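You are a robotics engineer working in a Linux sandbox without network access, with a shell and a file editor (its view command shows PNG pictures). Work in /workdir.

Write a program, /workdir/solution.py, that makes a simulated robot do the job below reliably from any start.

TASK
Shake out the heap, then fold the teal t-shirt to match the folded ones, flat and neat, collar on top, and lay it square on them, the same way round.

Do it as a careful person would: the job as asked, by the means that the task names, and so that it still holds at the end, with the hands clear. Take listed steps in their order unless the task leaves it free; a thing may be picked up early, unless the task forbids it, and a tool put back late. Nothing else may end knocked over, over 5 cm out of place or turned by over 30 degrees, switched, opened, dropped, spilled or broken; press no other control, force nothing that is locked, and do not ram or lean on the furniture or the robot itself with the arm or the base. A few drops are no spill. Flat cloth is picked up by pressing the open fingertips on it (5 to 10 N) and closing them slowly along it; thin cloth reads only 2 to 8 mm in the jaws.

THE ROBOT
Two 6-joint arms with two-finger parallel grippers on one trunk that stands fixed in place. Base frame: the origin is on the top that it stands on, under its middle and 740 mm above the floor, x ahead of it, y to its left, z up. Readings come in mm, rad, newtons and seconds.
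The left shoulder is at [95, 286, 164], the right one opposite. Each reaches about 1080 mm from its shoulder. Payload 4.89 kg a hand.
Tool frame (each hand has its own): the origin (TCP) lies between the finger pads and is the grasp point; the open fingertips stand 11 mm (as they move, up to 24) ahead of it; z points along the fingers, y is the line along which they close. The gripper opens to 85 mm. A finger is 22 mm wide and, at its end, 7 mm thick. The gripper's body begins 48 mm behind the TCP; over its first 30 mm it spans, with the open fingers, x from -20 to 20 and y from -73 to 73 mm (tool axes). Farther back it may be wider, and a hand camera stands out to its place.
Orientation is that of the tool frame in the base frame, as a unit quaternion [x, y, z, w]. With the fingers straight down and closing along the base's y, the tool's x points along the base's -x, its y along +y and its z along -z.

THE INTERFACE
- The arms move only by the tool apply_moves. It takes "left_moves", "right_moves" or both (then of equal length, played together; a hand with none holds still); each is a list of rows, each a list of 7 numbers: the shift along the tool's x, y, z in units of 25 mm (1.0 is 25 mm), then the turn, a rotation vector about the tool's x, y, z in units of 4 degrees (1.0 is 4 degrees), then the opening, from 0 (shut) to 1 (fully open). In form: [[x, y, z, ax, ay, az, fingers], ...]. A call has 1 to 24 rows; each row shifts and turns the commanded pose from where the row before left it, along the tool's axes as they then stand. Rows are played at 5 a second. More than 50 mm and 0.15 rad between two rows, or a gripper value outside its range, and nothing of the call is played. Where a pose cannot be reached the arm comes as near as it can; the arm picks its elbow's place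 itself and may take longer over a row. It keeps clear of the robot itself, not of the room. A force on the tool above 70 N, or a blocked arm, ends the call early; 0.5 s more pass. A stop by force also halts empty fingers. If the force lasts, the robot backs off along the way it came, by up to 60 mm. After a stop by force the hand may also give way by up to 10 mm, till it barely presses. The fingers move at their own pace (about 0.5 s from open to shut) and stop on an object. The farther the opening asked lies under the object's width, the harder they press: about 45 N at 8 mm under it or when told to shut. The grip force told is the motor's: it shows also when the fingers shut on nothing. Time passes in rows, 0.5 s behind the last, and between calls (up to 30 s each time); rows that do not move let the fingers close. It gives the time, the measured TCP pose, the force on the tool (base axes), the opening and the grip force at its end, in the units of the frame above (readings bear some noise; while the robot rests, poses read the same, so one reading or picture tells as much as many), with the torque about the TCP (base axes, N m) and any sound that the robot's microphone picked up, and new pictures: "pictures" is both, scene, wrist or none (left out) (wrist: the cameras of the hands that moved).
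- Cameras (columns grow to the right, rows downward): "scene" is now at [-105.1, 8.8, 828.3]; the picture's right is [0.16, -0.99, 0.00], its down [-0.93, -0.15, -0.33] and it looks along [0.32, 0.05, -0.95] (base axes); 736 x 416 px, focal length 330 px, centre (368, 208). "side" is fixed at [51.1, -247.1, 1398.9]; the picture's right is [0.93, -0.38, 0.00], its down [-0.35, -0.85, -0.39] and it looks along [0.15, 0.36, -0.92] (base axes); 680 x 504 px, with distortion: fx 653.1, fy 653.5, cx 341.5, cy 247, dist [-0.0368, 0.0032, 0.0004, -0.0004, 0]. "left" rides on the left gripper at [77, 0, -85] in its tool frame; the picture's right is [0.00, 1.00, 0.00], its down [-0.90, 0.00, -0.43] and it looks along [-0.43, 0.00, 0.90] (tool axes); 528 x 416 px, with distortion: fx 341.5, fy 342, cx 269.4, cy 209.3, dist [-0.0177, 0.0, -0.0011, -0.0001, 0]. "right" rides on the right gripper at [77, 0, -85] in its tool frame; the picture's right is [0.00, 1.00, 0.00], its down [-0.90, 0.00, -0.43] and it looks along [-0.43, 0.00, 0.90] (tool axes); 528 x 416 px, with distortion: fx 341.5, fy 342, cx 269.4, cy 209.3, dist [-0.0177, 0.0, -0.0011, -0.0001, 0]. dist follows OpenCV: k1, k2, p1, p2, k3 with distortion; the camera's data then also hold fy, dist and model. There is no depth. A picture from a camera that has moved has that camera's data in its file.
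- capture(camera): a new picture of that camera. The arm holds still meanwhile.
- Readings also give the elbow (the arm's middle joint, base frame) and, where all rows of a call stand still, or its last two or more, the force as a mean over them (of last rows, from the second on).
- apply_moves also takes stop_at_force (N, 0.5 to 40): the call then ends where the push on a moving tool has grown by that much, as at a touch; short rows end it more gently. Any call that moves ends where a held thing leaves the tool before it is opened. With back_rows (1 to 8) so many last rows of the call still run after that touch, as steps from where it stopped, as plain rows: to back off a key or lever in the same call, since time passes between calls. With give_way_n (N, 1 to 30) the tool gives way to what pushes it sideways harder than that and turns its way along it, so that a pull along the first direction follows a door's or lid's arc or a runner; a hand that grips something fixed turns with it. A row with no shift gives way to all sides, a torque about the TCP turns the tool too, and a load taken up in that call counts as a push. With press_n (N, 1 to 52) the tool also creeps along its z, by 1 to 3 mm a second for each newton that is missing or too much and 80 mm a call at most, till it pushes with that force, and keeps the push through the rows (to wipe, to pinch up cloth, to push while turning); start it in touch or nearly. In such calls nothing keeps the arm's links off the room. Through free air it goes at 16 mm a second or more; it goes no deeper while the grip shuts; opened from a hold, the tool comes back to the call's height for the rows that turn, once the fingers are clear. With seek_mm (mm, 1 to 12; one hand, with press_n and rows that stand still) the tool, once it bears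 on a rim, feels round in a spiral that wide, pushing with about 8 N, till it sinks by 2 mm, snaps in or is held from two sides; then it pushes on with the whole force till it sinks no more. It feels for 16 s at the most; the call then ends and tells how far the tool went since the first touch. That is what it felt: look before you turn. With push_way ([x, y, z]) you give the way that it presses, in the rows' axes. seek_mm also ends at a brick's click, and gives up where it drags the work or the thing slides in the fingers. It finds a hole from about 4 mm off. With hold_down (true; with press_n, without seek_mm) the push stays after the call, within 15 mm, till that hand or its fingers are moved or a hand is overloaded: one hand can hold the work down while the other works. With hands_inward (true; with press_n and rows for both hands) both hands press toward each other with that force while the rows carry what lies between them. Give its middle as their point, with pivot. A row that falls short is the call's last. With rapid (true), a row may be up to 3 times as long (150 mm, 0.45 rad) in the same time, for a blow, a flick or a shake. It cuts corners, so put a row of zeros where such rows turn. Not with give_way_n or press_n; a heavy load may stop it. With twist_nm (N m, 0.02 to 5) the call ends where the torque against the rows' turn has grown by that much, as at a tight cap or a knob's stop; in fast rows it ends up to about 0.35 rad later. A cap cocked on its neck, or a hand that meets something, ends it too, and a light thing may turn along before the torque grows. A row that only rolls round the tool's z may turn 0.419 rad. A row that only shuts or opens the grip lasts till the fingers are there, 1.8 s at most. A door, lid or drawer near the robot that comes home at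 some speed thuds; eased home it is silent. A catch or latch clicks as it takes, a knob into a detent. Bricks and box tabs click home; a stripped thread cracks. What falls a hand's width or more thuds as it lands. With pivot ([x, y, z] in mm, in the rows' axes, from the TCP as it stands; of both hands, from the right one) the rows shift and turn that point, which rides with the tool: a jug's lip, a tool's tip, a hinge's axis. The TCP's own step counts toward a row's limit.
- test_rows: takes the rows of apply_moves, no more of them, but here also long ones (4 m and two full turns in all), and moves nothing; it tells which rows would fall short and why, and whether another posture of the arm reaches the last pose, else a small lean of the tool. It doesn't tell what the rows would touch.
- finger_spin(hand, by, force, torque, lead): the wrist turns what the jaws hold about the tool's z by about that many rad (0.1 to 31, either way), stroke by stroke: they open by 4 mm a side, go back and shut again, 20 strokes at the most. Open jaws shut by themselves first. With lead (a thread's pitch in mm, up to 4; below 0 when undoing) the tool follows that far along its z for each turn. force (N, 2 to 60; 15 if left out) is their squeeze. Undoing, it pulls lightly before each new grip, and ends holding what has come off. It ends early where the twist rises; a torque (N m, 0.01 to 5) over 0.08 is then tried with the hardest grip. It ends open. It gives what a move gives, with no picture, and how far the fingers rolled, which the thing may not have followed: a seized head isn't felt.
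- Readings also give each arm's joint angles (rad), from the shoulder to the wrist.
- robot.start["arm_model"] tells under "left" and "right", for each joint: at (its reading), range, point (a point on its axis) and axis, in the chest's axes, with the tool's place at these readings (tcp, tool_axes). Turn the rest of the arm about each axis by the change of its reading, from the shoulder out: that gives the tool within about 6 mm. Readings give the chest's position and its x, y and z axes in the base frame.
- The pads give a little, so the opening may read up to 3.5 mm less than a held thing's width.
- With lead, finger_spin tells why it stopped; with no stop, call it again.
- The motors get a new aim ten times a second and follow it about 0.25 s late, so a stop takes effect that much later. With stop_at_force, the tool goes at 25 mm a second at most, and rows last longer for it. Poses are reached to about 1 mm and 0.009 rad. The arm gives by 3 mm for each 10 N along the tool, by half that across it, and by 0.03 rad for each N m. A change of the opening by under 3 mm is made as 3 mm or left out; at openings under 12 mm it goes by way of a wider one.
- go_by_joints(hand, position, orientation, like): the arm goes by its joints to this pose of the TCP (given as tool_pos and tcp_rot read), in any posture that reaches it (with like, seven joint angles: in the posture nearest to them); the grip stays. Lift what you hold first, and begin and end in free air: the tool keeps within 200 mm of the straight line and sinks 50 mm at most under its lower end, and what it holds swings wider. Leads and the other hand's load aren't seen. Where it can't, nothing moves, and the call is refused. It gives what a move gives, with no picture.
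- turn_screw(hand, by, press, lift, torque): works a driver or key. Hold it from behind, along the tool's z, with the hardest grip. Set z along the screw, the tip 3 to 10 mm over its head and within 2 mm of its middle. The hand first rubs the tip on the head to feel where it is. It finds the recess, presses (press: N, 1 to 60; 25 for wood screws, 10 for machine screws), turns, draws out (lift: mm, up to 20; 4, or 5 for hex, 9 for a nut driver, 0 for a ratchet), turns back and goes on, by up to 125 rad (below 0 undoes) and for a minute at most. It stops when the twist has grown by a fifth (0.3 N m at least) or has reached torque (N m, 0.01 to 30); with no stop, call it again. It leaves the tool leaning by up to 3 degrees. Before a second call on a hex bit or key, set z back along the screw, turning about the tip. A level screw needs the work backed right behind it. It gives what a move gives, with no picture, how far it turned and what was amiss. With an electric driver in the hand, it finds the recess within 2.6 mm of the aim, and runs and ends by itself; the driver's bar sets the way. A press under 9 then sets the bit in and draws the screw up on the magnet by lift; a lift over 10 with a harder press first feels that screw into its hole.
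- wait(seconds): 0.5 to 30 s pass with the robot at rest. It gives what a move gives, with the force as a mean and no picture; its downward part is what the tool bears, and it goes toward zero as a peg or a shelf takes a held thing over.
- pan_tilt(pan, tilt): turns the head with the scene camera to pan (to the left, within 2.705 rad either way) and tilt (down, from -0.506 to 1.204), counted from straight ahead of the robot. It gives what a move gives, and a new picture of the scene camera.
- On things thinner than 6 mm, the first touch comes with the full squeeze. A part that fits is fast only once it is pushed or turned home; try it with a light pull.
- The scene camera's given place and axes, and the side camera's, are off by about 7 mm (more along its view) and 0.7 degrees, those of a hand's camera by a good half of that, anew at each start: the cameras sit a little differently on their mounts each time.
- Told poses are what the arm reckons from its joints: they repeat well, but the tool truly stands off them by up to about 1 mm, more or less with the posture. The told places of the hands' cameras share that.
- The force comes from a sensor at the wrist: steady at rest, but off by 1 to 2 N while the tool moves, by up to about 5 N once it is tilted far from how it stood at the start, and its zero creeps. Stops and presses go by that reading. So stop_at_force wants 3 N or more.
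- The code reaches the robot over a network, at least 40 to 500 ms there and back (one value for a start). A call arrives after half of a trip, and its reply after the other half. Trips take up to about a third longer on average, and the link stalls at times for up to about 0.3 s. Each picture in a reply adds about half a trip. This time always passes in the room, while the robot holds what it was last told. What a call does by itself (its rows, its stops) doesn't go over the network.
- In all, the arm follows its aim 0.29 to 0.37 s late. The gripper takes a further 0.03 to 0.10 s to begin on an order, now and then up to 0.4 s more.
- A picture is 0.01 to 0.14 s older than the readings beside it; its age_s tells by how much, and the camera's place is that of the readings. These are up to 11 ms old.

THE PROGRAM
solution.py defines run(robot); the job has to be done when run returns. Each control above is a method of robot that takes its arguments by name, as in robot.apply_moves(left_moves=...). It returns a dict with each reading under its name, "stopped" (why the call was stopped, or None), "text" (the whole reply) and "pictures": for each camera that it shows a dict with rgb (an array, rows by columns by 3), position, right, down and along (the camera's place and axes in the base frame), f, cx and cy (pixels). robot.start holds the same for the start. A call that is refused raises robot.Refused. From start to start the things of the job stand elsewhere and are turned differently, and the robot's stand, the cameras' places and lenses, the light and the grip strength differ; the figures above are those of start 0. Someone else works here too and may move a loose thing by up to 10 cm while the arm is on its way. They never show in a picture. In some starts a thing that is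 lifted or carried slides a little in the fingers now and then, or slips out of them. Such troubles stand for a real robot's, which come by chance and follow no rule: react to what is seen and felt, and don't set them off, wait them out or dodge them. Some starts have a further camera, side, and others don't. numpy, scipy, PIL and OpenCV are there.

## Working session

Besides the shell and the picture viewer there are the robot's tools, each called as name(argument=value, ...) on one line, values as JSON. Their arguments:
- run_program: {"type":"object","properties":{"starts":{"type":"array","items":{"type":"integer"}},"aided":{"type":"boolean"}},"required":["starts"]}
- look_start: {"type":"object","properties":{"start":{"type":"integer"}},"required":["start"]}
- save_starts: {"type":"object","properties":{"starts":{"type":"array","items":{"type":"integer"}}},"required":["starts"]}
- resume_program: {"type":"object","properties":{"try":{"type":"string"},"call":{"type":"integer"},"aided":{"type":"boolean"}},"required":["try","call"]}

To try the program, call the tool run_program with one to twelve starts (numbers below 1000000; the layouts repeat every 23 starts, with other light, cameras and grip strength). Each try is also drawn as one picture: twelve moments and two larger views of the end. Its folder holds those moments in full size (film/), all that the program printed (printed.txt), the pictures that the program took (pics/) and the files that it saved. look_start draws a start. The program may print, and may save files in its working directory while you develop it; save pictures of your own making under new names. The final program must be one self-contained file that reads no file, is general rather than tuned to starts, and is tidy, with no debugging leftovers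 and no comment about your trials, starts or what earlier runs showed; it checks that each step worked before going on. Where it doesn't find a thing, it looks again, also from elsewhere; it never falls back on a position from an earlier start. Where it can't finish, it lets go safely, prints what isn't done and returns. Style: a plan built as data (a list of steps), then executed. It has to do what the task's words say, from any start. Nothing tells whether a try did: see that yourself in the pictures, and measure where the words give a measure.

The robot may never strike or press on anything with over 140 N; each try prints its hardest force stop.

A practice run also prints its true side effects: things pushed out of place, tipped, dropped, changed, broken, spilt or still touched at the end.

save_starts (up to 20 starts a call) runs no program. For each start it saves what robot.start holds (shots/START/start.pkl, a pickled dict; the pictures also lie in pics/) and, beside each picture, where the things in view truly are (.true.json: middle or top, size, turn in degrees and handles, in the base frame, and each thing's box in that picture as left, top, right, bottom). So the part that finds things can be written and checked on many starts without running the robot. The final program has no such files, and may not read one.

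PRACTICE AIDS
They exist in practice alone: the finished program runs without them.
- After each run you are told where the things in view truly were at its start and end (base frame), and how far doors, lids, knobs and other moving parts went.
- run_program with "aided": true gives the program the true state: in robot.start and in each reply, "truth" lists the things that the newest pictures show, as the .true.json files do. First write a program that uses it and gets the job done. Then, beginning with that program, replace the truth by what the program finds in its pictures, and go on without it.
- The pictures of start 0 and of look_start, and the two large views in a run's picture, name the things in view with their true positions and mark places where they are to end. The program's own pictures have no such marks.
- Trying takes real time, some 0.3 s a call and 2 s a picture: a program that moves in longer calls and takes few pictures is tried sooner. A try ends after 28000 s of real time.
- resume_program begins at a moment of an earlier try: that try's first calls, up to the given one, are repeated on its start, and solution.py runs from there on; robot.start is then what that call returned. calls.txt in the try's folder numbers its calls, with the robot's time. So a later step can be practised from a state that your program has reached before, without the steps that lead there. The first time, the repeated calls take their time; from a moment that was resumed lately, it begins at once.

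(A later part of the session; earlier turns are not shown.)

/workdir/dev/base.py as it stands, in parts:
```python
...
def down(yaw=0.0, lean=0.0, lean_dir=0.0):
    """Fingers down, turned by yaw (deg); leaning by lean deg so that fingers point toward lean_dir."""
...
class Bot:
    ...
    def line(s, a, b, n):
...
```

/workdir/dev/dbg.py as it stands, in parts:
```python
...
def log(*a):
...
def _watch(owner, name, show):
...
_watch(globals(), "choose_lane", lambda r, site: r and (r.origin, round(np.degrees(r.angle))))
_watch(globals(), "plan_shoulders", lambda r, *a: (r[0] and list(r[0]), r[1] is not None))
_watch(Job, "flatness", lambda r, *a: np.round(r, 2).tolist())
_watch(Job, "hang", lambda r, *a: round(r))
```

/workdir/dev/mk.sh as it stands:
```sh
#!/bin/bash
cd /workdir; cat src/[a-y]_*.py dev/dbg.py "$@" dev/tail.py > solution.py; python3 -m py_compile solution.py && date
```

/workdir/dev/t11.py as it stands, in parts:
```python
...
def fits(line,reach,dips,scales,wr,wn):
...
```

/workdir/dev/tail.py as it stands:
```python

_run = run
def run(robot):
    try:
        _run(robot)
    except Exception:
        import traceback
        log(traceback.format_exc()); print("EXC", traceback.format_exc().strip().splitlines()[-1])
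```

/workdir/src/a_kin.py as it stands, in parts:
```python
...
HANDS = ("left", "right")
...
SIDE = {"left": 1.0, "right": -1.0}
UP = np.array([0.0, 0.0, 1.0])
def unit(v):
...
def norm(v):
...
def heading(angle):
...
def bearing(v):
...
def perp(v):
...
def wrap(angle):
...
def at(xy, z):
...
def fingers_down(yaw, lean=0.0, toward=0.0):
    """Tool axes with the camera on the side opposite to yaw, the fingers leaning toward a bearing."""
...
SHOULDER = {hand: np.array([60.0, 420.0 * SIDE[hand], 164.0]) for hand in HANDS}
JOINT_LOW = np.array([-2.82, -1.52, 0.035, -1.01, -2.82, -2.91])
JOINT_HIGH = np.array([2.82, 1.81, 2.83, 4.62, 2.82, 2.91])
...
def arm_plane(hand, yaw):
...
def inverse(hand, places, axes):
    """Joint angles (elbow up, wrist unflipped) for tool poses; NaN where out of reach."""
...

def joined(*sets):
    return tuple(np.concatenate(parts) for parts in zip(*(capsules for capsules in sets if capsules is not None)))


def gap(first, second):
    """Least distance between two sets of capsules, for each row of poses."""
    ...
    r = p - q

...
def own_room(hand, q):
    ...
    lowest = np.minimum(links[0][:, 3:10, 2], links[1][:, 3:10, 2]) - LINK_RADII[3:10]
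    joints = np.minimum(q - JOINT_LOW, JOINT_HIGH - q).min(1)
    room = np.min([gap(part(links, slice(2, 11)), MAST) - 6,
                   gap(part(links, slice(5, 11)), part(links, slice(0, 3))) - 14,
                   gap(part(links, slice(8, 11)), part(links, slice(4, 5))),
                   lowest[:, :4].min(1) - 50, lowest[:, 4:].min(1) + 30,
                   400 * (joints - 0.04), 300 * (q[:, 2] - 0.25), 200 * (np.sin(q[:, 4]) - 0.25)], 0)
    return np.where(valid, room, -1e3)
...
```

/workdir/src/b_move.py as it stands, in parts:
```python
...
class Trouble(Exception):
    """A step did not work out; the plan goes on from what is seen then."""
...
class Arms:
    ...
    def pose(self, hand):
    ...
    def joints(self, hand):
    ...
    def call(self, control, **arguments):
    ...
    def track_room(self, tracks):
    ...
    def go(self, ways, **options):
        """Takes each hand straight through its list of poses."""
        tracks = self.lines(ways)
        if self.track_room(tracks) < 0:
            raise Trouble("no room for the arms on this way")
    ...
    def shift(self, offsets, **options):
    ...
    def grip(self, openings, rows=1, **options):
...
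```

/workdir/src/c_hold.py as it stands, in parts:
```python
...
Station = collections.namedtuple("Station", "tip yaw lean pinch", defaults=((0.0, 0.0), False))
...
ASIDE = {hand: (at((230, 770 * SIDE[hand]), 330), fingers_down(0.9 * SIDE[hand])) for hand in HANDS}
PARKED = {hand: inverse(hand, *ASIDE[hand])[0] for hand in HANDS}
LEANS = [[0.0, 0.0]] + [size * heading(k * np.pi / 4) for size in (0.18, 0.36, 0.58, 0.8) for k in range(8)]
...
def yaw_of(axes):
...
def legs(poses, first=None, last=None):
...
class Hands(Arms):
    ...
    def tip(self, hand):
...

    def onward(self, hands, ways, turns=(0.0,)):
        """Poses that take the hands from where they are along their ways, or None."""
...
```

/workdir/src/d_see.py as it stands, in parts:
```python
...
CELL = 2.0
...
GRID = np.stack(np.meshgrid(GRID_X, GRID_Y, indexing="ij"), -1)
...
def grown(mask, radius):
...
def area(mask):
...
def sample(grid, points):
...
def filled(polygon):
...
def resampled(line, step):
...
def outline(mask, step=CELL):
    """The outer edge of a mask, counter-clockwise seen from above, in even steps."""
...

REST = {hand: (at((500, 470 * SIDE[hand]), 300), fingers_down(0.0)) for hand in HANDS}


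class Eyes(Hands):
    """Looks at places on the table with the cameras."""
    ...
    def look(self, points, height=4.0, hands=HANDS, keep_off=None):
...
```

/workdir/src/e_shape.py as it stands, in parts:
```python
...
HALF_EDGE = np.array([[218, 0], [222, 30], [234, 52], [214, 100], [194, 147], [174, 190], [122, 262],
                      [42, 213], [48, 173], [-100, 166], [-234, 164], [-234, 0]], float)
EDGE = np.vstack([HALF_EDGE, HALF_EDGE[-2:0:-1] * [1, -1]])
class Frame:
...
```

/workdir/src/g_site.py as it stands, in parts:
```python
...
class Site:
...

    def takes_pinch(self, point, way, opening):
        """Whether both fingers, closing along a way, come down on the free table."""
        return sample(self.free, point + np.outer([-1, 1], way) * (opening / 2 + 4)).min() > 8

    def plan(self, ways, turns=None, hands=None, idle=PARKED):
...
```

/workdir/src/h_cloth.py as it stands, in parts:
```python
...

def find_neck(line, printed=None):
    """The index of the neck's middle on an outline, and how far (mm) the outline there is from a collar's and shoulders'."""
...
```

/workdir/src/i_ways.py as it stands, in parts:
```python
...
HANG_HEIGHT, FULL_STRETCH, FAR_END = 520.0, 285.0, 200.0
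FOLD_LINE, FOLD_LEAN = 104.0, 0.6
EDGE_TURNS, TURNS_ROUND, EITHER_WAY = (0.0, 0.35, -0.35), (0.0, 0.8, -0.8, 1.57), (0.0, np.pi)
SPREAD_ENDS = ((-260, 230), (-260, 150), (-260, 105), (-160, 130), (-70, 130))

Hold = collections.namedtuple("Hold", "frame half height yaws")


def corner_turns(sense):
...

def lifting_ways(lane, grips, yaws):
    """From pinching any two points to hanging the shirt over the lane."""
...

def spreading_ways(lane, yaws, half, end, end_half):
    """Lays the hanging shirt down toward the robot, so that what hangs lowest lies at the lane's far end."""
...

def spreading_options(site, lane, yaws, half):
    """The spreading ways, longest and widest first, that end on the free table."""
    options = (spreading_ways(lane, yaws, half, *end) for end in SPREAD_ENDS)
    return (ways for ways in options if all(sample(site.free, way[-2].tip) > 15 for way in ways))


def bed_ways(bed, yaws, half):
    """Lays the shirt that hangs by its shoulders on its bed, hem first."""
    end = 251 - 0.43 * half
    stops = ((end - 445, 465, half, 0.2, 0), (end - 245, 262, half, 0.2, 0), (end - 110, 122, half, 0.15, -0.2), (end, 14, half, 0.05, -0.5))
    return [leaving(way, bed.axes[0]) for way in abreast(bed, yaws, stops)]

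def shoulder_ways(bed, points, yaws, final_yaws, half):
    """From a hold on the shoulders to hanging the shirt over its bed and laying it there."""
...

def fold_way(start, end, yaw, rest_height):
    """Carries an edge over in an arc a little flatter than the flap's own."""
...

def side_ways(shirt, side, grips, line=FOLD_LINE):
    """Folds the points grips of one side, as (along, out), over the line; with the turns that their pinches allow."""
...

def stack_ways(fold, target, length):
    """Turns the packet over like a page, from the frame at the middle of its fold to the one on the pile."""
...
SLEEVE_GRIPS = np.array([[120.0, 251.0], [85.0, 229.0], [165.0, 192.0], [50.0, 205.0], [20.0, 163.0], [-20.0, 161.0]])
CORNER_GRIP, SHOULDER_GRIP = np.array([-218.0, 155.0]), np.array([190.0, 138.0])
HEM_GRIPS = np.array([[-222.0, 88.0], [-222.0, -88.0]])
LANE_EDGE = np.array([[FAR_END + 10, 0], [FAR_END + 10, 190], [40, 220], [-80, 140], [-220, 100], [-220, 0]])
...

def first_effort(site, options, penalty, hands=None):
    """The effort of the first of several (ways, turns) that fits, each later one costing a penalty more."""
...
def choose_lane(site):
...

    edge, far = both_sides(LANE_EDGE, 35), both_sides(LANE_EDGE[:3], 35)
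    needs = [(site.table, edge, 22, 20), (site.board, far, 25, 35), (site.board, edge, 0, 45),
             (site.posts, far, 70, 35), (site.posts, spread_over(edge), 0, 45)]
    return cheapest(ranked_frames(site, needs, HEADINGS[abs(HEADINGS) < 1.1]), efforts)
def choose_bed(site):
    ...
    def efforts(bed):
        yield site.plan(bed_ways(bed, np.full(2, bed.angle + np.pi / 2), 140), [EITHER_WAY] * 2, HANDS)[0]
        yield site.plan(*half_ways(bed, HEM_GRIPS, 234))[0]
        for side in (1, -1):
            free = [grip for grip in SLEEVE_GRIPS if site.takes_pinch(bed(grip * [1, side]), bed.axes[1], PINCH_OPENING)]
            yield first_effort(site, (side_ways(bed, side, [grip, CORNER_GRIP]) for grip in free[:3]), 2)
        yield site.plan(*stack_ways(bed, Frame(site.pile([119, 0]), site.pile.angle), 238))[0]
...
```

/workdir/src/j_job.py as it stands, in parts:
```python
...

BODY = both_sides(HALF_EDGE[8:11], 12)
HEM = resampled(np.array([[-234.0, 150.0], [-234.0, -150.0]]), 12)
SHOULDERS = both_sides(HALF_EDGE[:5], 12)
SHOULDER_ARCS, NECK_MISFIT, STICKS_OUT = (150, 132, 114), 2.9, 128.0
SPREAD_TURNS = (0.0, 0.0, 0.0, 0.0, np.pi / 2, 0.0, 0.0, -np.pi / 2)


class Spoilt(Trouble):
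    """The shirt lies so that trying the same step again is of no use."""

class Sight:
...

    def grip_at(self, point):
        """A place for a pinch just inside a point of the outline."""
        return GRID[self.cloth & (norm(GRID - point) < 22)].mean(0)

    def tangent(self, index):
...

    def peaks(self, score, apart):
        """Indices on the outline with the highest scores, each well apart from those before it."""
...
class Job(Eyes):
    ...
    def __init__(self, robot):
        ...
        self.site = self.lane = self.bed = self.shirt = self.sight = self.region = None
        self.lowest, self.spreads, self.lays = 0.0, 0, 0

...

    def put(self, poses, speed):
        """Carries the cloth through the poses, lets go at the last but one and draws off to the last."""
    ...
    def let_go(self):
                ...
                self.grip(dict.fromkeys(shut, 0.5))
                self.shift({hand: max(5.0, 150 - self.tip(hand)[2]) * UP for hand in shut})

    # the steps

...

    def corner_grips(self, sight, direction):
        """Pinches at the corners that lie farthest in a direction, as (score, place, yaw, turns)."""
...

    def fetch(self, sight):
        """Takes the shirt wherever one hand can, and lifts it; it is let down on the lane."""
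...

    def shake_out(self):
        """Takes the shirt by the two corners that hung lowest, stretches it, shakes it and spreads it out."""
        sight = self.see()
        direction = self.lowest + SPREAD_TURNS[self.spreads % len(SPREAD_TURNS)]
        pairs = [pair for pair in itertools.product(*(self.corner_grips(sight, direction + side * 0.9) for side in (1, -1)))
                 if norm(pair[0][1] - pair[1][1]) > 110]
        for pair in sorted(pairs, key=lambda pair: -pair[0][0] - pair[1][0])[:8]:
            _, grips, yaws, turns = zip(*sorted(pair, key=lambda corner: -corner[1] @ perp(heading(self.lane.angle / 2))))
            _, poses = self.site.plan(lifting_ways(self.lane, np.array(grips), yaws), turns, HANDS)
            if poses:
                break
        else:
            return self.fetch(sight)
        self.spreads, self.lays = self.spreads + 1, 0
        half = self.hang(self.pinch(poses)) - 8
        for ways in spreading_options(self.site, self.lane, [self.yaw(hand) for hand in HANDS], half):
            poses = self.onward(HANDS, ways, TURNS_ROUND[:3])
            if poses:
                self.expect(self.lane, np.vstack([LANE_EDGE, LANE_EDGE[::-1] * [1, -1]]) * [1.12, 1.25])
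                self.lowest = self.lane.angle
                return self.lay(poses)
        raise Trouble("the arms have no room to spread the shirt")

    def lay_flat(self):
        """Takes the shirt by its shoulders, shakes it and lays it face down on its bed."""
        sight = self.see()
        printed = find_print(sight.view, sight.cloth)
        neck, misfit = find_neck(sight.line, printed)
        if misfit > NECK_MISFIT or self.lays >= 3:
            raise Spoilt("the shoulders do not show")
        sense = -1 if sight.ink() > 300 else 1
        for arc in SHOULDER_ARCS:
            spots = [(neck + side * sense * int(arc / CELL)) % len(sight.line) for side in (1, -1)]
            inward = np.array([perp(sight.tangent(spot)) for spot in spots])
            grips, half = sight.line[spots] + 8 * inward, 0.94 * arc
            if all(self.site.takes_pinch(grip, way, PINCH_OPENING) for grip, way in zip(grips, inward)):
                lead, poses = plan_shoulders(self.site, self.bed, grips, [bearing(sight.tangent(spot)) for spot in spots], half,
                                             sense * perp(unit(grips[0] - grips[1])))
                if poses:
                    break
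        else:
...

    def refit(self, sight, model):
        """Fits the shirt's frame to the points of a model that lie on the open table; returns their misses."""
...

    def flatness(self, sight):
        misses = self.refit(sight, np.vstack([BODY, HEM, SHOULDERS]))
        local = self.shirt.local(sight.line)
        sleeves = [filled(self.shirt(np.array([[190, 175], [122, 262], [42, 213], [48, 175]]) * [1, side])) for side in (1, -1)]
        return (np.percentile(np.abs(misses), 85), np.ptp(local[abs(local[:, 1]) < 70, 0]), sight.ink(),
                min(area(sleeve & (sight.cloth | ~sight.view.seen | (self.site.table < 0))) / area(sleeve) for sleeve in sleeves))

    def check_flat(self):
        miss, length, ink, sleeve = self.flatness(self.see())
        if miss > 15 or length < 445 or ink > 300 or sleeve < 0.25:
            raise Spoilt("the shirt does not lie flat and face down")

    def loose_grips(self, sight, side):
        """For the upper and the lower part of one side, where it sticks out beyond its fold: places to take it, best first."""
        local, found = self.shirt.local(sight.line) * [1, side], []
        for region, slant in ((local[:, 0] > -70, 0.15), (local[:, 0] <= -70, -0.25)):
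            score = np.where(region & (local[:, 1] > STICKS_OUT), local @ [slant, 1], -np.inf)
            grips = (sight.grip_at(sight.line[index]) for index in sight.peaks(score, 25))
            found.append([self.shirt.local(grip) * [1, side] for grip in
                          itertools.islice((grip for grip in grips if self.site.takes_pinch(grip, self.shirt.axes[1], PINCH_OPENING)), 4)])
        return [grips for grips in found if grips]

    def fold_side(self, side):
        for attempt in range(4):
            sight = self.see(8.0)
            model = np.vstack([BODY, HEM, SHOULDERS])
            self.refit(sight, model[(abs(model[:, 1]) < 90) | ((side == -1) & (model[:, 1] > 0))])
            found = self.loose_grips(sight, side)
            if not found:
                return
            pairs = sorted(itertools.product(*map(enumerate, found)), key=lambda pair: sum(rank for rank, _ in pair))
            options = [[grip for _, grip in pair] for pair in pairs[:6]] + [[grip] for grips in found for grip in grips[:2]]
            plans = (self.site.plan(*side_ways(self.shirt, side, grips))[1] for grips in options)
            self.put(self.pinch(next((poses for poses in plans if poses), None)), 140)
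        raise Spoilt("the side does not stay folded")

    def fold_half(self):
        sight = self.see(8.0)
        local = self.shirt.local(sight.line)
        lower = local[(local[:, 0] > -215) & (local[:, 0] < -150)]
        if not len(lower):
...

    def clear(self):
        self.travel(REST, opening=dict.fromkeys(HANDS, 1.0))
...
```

```bash
cd /workdir; mkdir -p dev/old2; cp src/* dev/old2/; python3 - <<'E'
def sub(p,old,new):
    s=open(p).read(); assert s.count(old)==1,(p,old[:60],s.count(old)); open(p,'w').write(s.replace(old,new))
def between(p,a,b,new):
    s=open(p).read(); i=s.index(a); j=s.index(b,i) if b else len(s); open(p,'w').write(s[:i]+new+s[j:])

# kinematics
between('src/a_kin.py','def joined(','def gap(','')
sub('src/a_kin.py','''    joints = np.minimum(q - JOINT_LOW, JOINT_HIGH - q).min(1)
''','''    joints = np.minimum(q - JOINT_LOW, JOINT_HIGH - q).min(1)
    wrist_out = ((links[1][:, 6] - SHOULDER[hand]) * arm_plane(hand, -SIDE[hand] * q[:, 0])[0]).sum(1)
''')
sub('src/a_kin.py','lowest[:, 4:].min(1) + 30,\n','lowest[:, 4:].min(1) + 30, wrist_out - 60,\n')
sub('src/b_move.py','if self.track_room(tracks) < 0:','if self.track_room(tracks) < -8:')
sub('src/c_hold.py','''    def onward(self''','''    def unwind(self):
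        """Takes an arm that has slipped into another posture back into the one that all ways are planned for."""
        for hand in HANDS:
            for place, axes in (REST[hand], ASIDE[hand]):
                if not norm(inverse(hand, *self.pose(hand))[0] - self.joints(hand)) < 0.3:
                    with contextlib.suppress(Trouble):
                        self.call("go_by_joints", hand=hand, position=place.tolist(), orientation=Rotation.from_matrix(axes).as_quat().tolist(),
                                  like=np.insert(inverse(hand, place, axes)[0], 2, 0.0).tolist())

    def onward(self''')
sub('src/c_hold.py','PARKED = {','REST = {hand: (at((500, 470 * SIDE[hand]), 300), fingers_down(0.0)) for hand in HANDS}\nPARKED = {')
sub('src/d_see.py','''REST = {hand: (at((500, 470 * SIDE[hand]), 300), fingers_down(0.0)) for hand in HANDS}


''','')

# shape
sub('src/e_shape.py','[48, 173], [-100, 166], [-234, 164], [-234, 0]]','[48, 173], [-100, 172], [-240, 171], [-240, 0]]')
open('src/e_shape.py','a').write('''

def fit_box(line, frame):
    """The rectangle that an outline follows, as its frame and half sizes, and how far each point lies outside it."""
    def misses(guess):
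        return (abs(Frame(guess[:2], guess[2] / 200).local(line)) - guess[3:]).max(1)

    low, high = np.percentile(frame.local(line), [8, 92], axis=0)
    best = optimize.least_squares(misses, [*frame((low + high) / 2), 200 * frame.angle, *(high - low) / 2], loss="soft_l1", f_scale=4.0)
    return Frame(best.x[:2], best.x[2] / 200), best.x[3:], best.fun
''')

between('src/h_cloth.py','def find_neck(',None,'''def stretches(line, arcs):
    """For each point of an outline, the points that far along it, as complex numbers about their middle."""
    around = (line @ [1, 1j])[(np.arange(len(line))[:, None] + (arcs / CELL).astype(int)) % len(line)]
    return around - around.mean(1, keepdims=True)


def laid_over(around, half, arcs):
    """How far each stretch of an outline lies off a symmetric piece of edge that is turned to fit it."""
    half = resampled(np.asarray(half, float), 1.0)[abs(arcs)]
    model = half[:, 0] + 1j * np.sign(arcs) * half[:, 1]
    model -= model.mean()
    turn = around @ model.conj()
    return around * (turn / abs(turn)).conj()[:, None] - model


def find_neck(line, printed=None):
    """The index of the neck's middle on an outline, and how far (mm) the outline there is from a collar's and shoulders'."""
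    arcs, misfit = np.arange(-126, 127, 6), np.inf
    around, weights = stretches(line, arcs), np.where(abs(arcs) < 80, 2.0, 1.0)
    weights = np.sqrt(weights / weights.sum())
    hinges = np.c_[arcs ** 0, arcs, np.maximum(0, arcs - 55), np.maximum(0, -arcs - 55)] * weights[:, None]
    for dip, width in itertools.product((0.7, 1.1), (0.9, 1.0, 1.1)):
        half = HALF_EDGE[:7] * [1, width]
        half[:2, 0] = half[2, 0] + dip * (half[:2, 0] - half[2, 0])
        off = laid_over(around, half, arcs).real
        detail = off * weights - (off * weights) @ hinges @ np.linalg.pinv(hinges)
        misfit = np.minimum(misfit, norm(detail) + 0.3 * np.sqrt((off ** 2).mean(1)))
    if printed is not None:
        misfit = misfit - 1.0 + np.maximum(0, norm(line - printed(HALF_EDGE[0])) - 30) / 15
    return int(np.argmin(misfit)), float(misfit.min())


def find_hem(line):
    """How far (mm) an outline is from a hem between two square corners, the index of its middle, and its half length."""
    found = []
    for half in (146, 154, 162, 170):
        arcs = np.arange(-half - 80, half + 81, 6)
        misfit = np.sqrt((abs(laid_over(stretches(line, arcs), [[0, 0], [0, half], [-90, half]], arcs)) ** 2).mean(1))
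        found.append((float(misfit.min()), int(np.argmin(misfit)), half))
    return min(found)


def creases(view, mask):
    """The share of a mask's inside that lies in the shade of folds and wrinkles."""
    light = np.log(view.rgb[..., 1] + 6.0)
    shade = cv2.GaussianBlur(light, (0, 0), 6.0) - cv2.GaussianBlur(light, (0, 0), 1.2)
    inside = grown(mask & view.teal, -14)
    return area(inside & (shade > 0.09)) / max(area(inside), 1.0)
''')

# ways
p='src/i_ways.py'
sub(p,'FOLD_LINE, FOLD_LEAN = 104.0, 0.6','FOLD_LINE, FOLD_LEAN, PINCH_DRAG = 107.0, 0.6, 14.0')
sub(p,'(-160, 130), (-70, 130))','(-160, 130), (-90, 130), (-30, 130), (30, 130))')
between(p,'def lifting_ways(','def spreading_ways(','''def lane_ways(lane, half, start, yaws):
    """From a hold on points twice half apart to hanging the shirt over the lane."""
    return hanging_ways(start, Frame(lane([FAR_END - 70, 0]), lane.angle), yaws, np.clip(half - 8, 70, FULL_STRETCH - 30), FULL_STRETCH)


''')
between(p,'def spreading_options(','def bed_ways(','''def spreading_options(site, lane, yaws, half):
    """The spreading ways that end on the free table and keep the cloth off the posts, with their ranks by length."""
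    for rank, end in enumerate(SPREAD_ENDS):
        ways = spreading_ways(lane, yaws, half, *end)
        spans = np.linspace(*([station.tip for station in way[:-1]] for way in ways), 12)
        if sample(site.posts, spans).min() > 25 and sample(site.free, spans[[0, -1], -1]).min() > 15:
            yield rank, ways


''')
between(p,'def shoulder_ways(','def fold_way(','''def shoulder_ways(bed, half, start, yaws):
    """From a hold on the shoulders to hanging the shirt over its bed and laying it there."""
    return chained(hanging_ways(start, Frame(bed([-40, 0]), bed.angle), yaws, half - 18, half + 30), bed_ways(bed, yaws, half))


def plan_lift(site, take, frame, half, onward):
    """Poses for a take and for the ways onward(frame, half, hold, yaws) from it, or None.

    Where the arms would have to cross, one hand first carries its grip round the other one: its poses come first."""
    grips, yaws, turns, inward = take
    start = hold_of(grips, 130, yaws)
    square = start.yaws + wrap(2 * (start.frame.angle + np.pi / 2 - start.yaws)) / 2
    pinches = [[pinch_at(grip, yaw)] for grip, yaw in zip(grips, yaws)]
    if abs(wrap(start.frame.angle)) < 2.1:
        _, poses = site.plan(chained(pinches, onward(frame, half, start, square + wrap(frame.angle - start.frame.angle))), turns, HANDS)
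        if poses:
            return None, poses
    found = []
    for first, second in ((0, 1), (1, 0)) if inward is not None else ():
        points, halfway, left_turns = np.array(grips), np.array(yaws), list(turns)
        points[first] = grips[second] + 170 * inward
        angle = hold_of(points, 0, yaws).frame.angle
        turn = wrap(angle - start.frame.angle) + wrap(frame.angle - angle)
        halfway[first] += turn / 2
        ways = onward(frame, half, hold_of(points, 130, halfway), square + turn)
        carried = [Station(at(grips[first], 100), yaws[first]), Station(at(points[first], 130), halfway[first])]
        _, lead = site.plan([pinches[first] + carried + ways[first][1:]], [turns[first]], (HANDS[first],))
        if lead and abs(wrap(angle)) < 2.1:
            left_turns[first] = (yaw_of(lead[HANDS[first]][0][1]) - yaws[first],)
            cost, poses = site.plan(chained([ways[k][:1] if k == first else pinches[k] for k in range(2)], ways), left_turns, HANDS)
            if poses:
                found.append((cost, first, {hand: stops[:2] + poses[hand][:1] for hand, stops in lead.items()}, poses))
    return min(found)[2:] if found else None


''')
sub(p,'''Hold = collections.namedtuple("Hold", "frame half height yaws")
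''','''Hold = collections.namedtuple("Hold", "frame half height yaws")
Take = collections.namedtuple("Take", "grips yaws turns inward")
''')
between(p,'def side_ways(','def stack_ways(','''def side_ways(shirt, side, grips):
    """Folds the points grips of one side, as (along, out), over the fold line; with the turns that their pinches allow."""
    return ([fold_way(shirt([along, side * out]), shirt([along, side * (2 * (FOLD_LINE + PINCH_DRAG) - out)]), shirt.angle, 16)
             for along, out in grips], [corner_turns(side) if along < -190 else EDGE_TURNS for along, _ in grips])


def half_ways(shirt, grips, top):
    """Folds the hem, held at grips, up to the top."""
    return ([fold_way(shirt(grip), shirt([top - 42, grip[1]]), shirt.angle + np.pi / 2, 26) for grip in grips],
            [corner_turns(-np.sign(grip[1])) for grip in grips])


''')
sub(p,'np.array([-218.0, 155.0]), np.array([190.0, 138.0])','np.array([-222.0, 162.0]), np.array([180.0, 160.0])')
sub(p,'[[-222.0, 88.0], [-222.0, -88.0]]','[[-231.0, 84.0], [-231.0, -84.0]]')
between(p,'def first_effort(','    edge, far = both_sides','''def first_effort(site, options, hands=None):
    """The effort of the first of several (penalty, ways, turns) that fits."""
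    for penalty, ways, turns in options:
        effort = site.plan(ways, turns, hands)[0]
        if effort < 100:
            return effort + penalty
    return 100.0


def choose_lane(site):
    """Where the shirt is shaken out and spread."""
    def efforts(lane):
        yaws, grips = np.full(2, lane.angle + np.pi / 2), lane(both_sides([FAR_END - 30, 160]))
        pinches = [[pinch_at(grip, yaws[0])] for grip in grips]
        yield site.plan(chained(pinches, lane_ways(lane, 160, hold_of(grips, 130, yaws), yaws)), [EDGE_TURNS] * 2, HANDS)[0]
        for half in (160, 270):
            yield first_effort(site, ((0.7 * rank, ways, [EITHER_WAY] * 2) for rank, ways in spreading_options(site, lane, yaws, half)), HANDS)

''')
sub(p,'''(site.posts, far, 70, 35), (site.posts, spread_over(edge), 0, 45)]''','''(site.posts, spread_over(far), 70, 35), (site.posts, spread_over(edge), 0, 60)]''')
sub(p,'''bed.angle + np.pi / 2), 140), [EITHER_WAY]''','''bed.angle + np.pi / 2), 170), [EITHER_WAY]''')
sub(p,'''first_effort(site, (side_ways(bed, side, [grip, CORNER_GRIP]) for grip in free[:3]), 2)''','''first_effort(site, ((2 * rank, *side_ways(bed, side, [grip, CORNER_GRIP])) for rank, grip in enumerate(free[:3])))''')

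# job
p='src/j_job.py'
between(p,'BODY = both_sides','class Spoilt','''BODY = both_sides(HALF_EDGE[8:11], 12)
HEM = resampled(np.array([[-240.0, 150.0], [-240.0, -150.0]]), 12)
SHOULDERS = both_sides(HALF_EDGE[:5], 12)
ENDS = np.vstack([HEM, SHOULDERS])[abs(np.vstack([HEM, SHOULDERS])[:, 1]) < 85]
FAR_SIDE = {-1: resampled(HALF_EDGE[8:11], 8), 1: resampled(np.array([[150, -FOLD_LINE], [-220, -FOLD_LINE]]), 8)}
SHOULDER_ARCS, NECK_MISFITS, HEM_MISFIT, STICKS_OUT = (190, 165, 140), (2.9, 2.0, 2.0), 8.0, FOLD_LINE + 38


''')
sub(p,'''    def grip_at(self, point):
        """A place for a pinch just inside a point of the outline."""
        return GRID[self.cloth & (norm(GRID - point) < 22)].mean(0)
''','''    def grip_at(self, point, reach=22.0):
        """A place for a pinch inside a point of the outline: the middle of the cloth within reach of it."""
        return GRID[self.cloth & (norm(GRID - point) < reach)].mean(0)
''')
sub(p,'''    def peaks(self''','''    def sides(self, middle, arc):
        """The indices that far along the outline from an index: the one on the wearer's left first, where that is the neck."""
        sense = -1 if self.ink() > 300 else 1
        return [(middle + side * sense * int(arc / CELL)) % len(self.line) for side in (1, -1)]

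    def peaks(self''')
sub(p,'self.lowest, self.spreads, self.lays = 0.0, 0, 0','self.lowest, self.hems, self.lays = 0.0, 0, 0')
sub(p,'''    def put(self, poses''','''    def take(self, lead, poses):
        """Pinches the cloth with both hands, one of them first where it has a lead; returns the rest of the poses."""
        if lead:
            self.go(self.pinch(lead), speed=200)
            self.pinch({hand: stops for hand, stops in poses.items() if hand not in lead}, others={}, floor=200.0)
        else:
            self.pinch(poses)
        return legs(poses, 1)

    def put(self, poses''')
sub(p,'''                self.shift({hand: max(5.0, 150 - self.tip(hand)[2]) * UP for hand in shut})
''','''                self.shift({hand: max(5.0, 150 - self.tip(hand)[2]) * UP for hand in shut})
        self.unwind()
''')
between(p,'    def corner_grips(','    def fetch(','''    def hem_takes(self, sight):
        """Takes at the hem's corners, if it shows: first the one that will leave the shirt face down."""
        misfit, middle, half = find_hem(sight.line)
        if misfit < HEM_MISFIT and self.hems < 2:
            yaw = bearing(sight.line[(middle + 50) % len(sight.line)] - sight.line[middle - 50])
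            grips = np.array([sight.grip_at(sight.line[index], 26) for index in sight.sides(middle, -half)])
            for order, inward in ((1, perp(heading(yaw))), (-1, None)):
                turns = [self.site.pinch_turns(grip, yaw, corner_turns(-np.sign((grip - grips.mean(0)) @ heading(yaw)))) for grip in grips[::order]]
                if all(turns):
                    yield Take(grips[::order], [yaw, yaw], turns, inward)

    def corner_takes(self, sight):
        """Takes at pairs of corners: sharp ones, that hung low, lie well apart and have the cloth to one side of them."""
        score = 60 * np.minimum(bends(sight.line, 24.0), 1.4) + 0.35 * sight.line @ heading(self.lowest)
        corners = {index: sight.grip_at(sight.line[index], 48) for index in itertools.islice(sight.peaks(score, 60), 9)}
        turns = {index: self.site.pinch_turns(grip, bearing(sight.tangent(index)), TURNS_ROUND) for index, grip in corners.items()}
        cloth, pairs = GRID[sight.cloth], []
        for pair in itertools.combinations((index for index in corners if turns[index]), 2):
            pair = sorted(pair, key=lambda index: -corners[index] @ perp(heading(self.lane.angle / 2)))
            span = corners[pair[0]] - corners[pair[1]]
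            share = np.mean((cloth - corners[pair[0]]) @ perp(span) > 0)
            if norm(span) > 110:
                pairs.append((score[pair].sum() + 0.5 * min(norm(span), 300) - 150 * min(share, 1 - share) + self.dice.normal(0, 12), pair))
        for _, pair in sorted(pairs, reverse=True)[:10]:
            yield Take(np.array([corners[index] for index in pair]), [bearing(sight.tangent(index)) for index in pair],
                       [turns[index] for index in pair], None)

''')
between(p,'    def shake_out(','    def refit(','''    def shake_out(self):
        """Takes the shirt by its hem, or else by two corners, stretches it, shakes it and spreads it out."""
        sight = self.see()
        takes = [(take, 1) for take in self.hem_takes(sight)] + [(take, 0) for take in self.corner_takes(sight)]
        for take, by_hem in takes:
            lift = plan_lift(self.site, take, self.lane, norm(take.grips[0] - take.grips[1]) / 2, lane_ways)
            if lift:
                break
        else:
            return self.fetch(sight)
        self.hems, self.lays = by_hem * (self.hems + 1), 0
        half = self.hang(self.take(*lift)) - 8
        for _, ways in spreading_options(self.site, self.lane, [self.yaw(hand) for hand in HANDS], half):
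            poses = self.onward(HANDS, ways, TURNS_ROUND[:3])
            if poses:
                self.expect(self.lane, np.vstack([LANE_EDGE, LANE_EDGE[::-1] * [1, -1]]) * [1.12, 1.25])
                self.lowest = self.lane.angle
                return self.lay(poses)
        raise Trouble("the arms have no room to spread the shirt")

    def lay_flat(self):
        """Takes the shirt by its shoulders, shakes it and lays it face down on its bed."""
        sight = self.see()
        neck, misfit = find_neck(sight.line, find_print(sight.view, sight.cloth))
        below = Frame(sight.line[neck], bearing(np.subtract(*sight.line[sight.sides(neck, 110)])))
        if self.lays >= len(NECK_MISFITS) or misfit > NECK_MISFITS[self.lays] or np.ptp(below.local(sight.line)[:, 0]) < 330:
            raise Spoilt("the shoulders do not show")
        for arc in SHOULDER_ARCS:
            spots, half = sight.sides(neck, arc), 0.93 * arc
            yaws = [bearing(sight.tangent(spot)) for spot in spots]
            grips = sight.line[spots] + 8 * np.array([perp(heading(yaw)) for yaw in yaws])
            turns = [self.site.pinch_turns(grip, yaw, EDGE_TURNS) for grip, yaw in zip(grips, yaws)]
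            lift = all(turns) and plan_lift(self.site, Take(grips, yaws, turns, unit(grips.mean(0) - sight.line[neck])), self.bed, half, shoulder_ways)
            if lift:
                break
        else:
            raise Spoilt("the shoulders cannot be taken")
        self.lays, self.hems = self.lays + 1, 0
        poses, planned = self.take(*lift), bed_ways(self.bed, (0, 0), half)
        count = len(planned[0])
        actual = bed_ways(self.bed, (0, 0), self.hang(legs(poses, None, -count)) - 6)
        self.expect(self.bed, EDGE * 1.06)
        self.lowest = self.bed.angle + np.pi
        self.lay({hand: [(place + new.tip - old.tip, axes) for (place, axes), new, old in zip(poses[hand][-count:], *ways)]
                  for hand, *ways in zip(HANDS, actual, planned)})
        self.shirt = self.bed

''')
between(p,'    def flatness(','    def clear(','''    def flatness(self, sight):
        self.refit(sight, np.vstack([BODY, HEM, SHOULDERS]))
        off = [np.percentile(abs(sample(sight.depth, self.shirt(model))), 90) for model in (BODY, HEM, SHOULDERS)]
        return (*off, creases(sight.view, filled(self.shirt(CORNERS * [225, 150]))), sight.ink())

    def check_flat(self):
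        sides, hem, shoulders, creased, ink = self.flatness(self.see())
        if sides > 14 or hem > 14 or shoulders > 18 or creased > 0.05 or ink > 300:
            raise Spoilt("the shirt does not lie flat and face down")

    def loose_grips(self, sight, side):
        """For the upper and the lower part of one side, where it sticks out beyond its fold: places to take it, best first."""
        local, found = self.shirt.local(sight.line) * [1, side], []
        for region, slant in ((local[:, 0] > -70, 0.0), (local[:, 0] <= -70, -0.25)):
            score = np.where(region & (local[:, 1] > STICKS_OUT), local @ [slant, 1], -np.inf)
            grips = (sight.grip_at(sight.line[index]) for index in sight.peaks(score, 25))
            found.append([self.shirt.local(grip) * [1, side] for grip in
                          itertools.islice((grip for grip in grips if self.site.pinch_turns(grip, self.shirt.angle)), 4)])
        return [grips for grips in found if grips]

    def fold_side(self, side):
        for _ in range(4):
            sight = self.see(8.0)
            self.refit(sight, np.vstack([ENDS, FAR_SIDE[side]]))
            found = self.loose_grips(sight, side)
            if not found:
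                return
            pairs = sorted(itertools.product(*map(enumerate, found)), key=lambda pair: sum(rank for rank, _ in pair))
            options = [[grip for _, grip in pair] for pair in pairs[:6]] + [[grip] for grips in found for grip in grips[:2]]
            plans = (self.site.plan(*side_ways(self.shirt, side, grips))[1] for grips in options)
            self.put(self.pinch(next((poses for poses in plans if poses), None)), 140)
        raise Spoilt("the side does not stay folded")

    def box(self, sight, length):
        """The frame and the half sizes of the folded shirt, which has to be square and of about this half length."""
        frame, half, misses = fit_box(sight.line, self.shirt)
        if abs(half - [length, PILE_HALF[1]]).max() > 16 or misses.max() > 24 or misses.min() < -32:
            raise Spoilt("the shirt is not folded square")
        return frame, half

    def fold_half(self):
        sight = self.see(8.0)
        self.shirt, half = self.box(sight, 230)
        local = self.shirt.local(sight.line)
        hem = local[local[:, 0] < 30 - half[0]]
        grips = np.array([hem[np.argsort(abs(hem[:, 1] - across))[:8]].mean(0) + [9, 0] for across in (half[1] - 24, 24 - half[1])])
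        self.put(self.pinch(self.site.plan(*half_ways(self.shirt, grips, local[:, 0].max()))[1]), 160)
        self.expect(self.shirt, CORNERS * [160, 150] + [117, 0])

    def stack(self):
        self.site = Site(self.site.table, self.measure_pile([self.site.pile.origin]))
        self.keep_off = self.site.pile_rods
        packet, half = self.box(self.see(18.0), PILE_HALF[0])
        ways, turns = stack_ways(Frame(packet([-half[0], 0]), packet.angle), Frame(self.site.pile([half[0], 0]), self.site.pile.angle), 2 * half[0])
        poses = self.pinch(self.site.plan(ways, turns)[1], STACK_OPENING)
        self.go(legs(poses, None, -5), speed=180, rest=2)
        self.put(legs(poses, -5), 120)

    def check_stack(self):
        view = self.look(self.site.pile(rim(PILE_HALF + 90, 60)), PILE_TOP + 15)

''')
sub('src/g_site.py','''    def takes_pinch(self, point, way, opening):
        """Whether both fingers, closing along a way, come down on the free table."""
        return sample(self.free, point + np.outer([-1, 1], way) * (opening / 2 + 4)).min() > 8
''','''    def pinch_turns(self, point, yaw, turns=(0.0,)):
        """Those turns of a pinch with which both fingers come down on the free table."""
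        return [turn for turn in turns if sample(self.free, point + np.outer([-25, 25], perp(heading(yaw + turn)))).min() > 8]
''')
sub('src/i_ways.py','site.takes_pinch(bed(grip * [1, side]), bed.axes[1], PINCH_OPENING)','site.pinch_turns(bed(grip * [1, side]), bed.angle)')
p='dev/dbg.py'
sub(p,'''_watch(globals(), "plan_shoulders", lambda r, *a: (r[0] and list(r[0]), r[1] is not None))''','''_watch(globals(), "plan_lift", lambda r, site, take, *a: (take.grips.round().tolist(), r and (r[0] and list(r[0]), True)))
_watch(globals(), "find_hem", lambda r, line: f"{line[r[1]].round()} misfit {r[0]:.1f} half {r[2]}")
_watch(globals(), "fit_box", lambda r, *a: f"{r[0].origin.round()} {np.degrees(r[0].angle):.0f} size {(2*r[1]).round()} out {r[2].max():.0f} in {r[2].min():.0f}")
_watch(globals(), "measure_pile", lambda r, *a: r and (r.origin.round().tolist(), round(np.degrees(r.angle), 1)))''')
sub(p,'np.round(r, 2).tolist())','np.round(r, 3).tolist())')
E
cat dev/data.py
```

```text
# builds /tmp/data.pkl: laid-out shirts with truth
exec(open('/workdir/dev/lib.py').read())
import os
try: D=pickle.load(open('/tmp/data.pkl','rb'))
except Exception: D={}
for f in sorted(glob.glob('/workdir/runs/0*/p[0-9]*_[lr]*.pkl')):
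    key=f.split('runs/')[1][:-4]
    if key in D or key[:3]<'009': continue
    p=pickle.load(open(f,'rb')); T=p['state'].get('truth') or []; D[key]=None
    t=[t for t in (T if isinstance(T,list) else T['things']) if t['name']=='teal t-shirt']
    if not t or t[0]['top_z']>75 or t[0]['lies_open']<0.33 or any('pile' in n or 'stack' in n or 'fold' in n for n in p.get('names',[])): continue
    t=t[0]; n=int(key.split('start')[1].split('/')[0]); v=load(f); G=pile_of(n)
    v.hide(np.array([at(c,z) for c in G(CORNERS*(PILE_HALF+12)) for z in (8,PILE_TOP)]))
    B=blobs(solid(v))
    if not B: continue
    m=max(B,key=lambda b:area(b&(norm(GRID-np.mean(t['own_corners'],0)[:2])<250)))
    if area(m)<3e4: continue
    v.camera=v.cover=None
    D[key]=dict(view=v,cloth=np.packbits(m),truth=t,names=p.get('names'))
    for k in ('teal','purple','wood','seen'): setattr(v,k,np.packbits(getattr(v,k)))
    v.rgb=cv2.imencode('.png',v.rgb*grown(m,30)[...,None])[1]; D[key]['view']=v.__dict__
pickle.dump(D,open('/tmp/data.pkl','wb')); print(sum(d is not None for d in D.values()))
```

```bash
cd /workdir; ls; ls src dev; wc -l src/*; cat dev/mk.sh; cat dev/v.py
```

```text
__pycache__
dev
pics
runs
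shots
solution.py
src
start0
dev:
a.png
b.png
base.py
caps.py
data.py
dbg.py
e1.py
e10.py
e2.py
e3.py
e4.py
e5.py
e6.py
e7.py
e8.py
e9.py
kin.py
lib.py
mk.sh
mock.py
mont.py
o0.png
o1.png
old1
old2
oshow.py
planshow.py
replay.py
show.py
t1.py
t10.py
t11.py
t12.py
t2.py
t3.py
t4.py
t5.py
t6.py
t7.py
t8.py
t9.py
tail.py
util.py
v.py
v2.py
wshow.py
x_base.py
x_fold.py

src:
a_kin.py
b_move.py
c_hold.py
d_see.py
e_shape.py
g_site.py
h_cloth.py
i_ways.py
j_job.py
  166 src/a_kin.py
  185 src/b_move.py
  165 src/c_hold.py
  199 src/d_see.py
   42 src/e_shape.py
   80 src/g_site.py
   78 src/h_cloth.py
  251 src/i_ways.py
  380 src/j_job.py
 1546 total
#!/bin/bash
cd /workdir; cat src/[a-y]_*.py dev/dbg.py "$@" dev/tail.py > solution.py; python3 -m py_compile solution.py && date
TIME_LIMIT = 300.0
```

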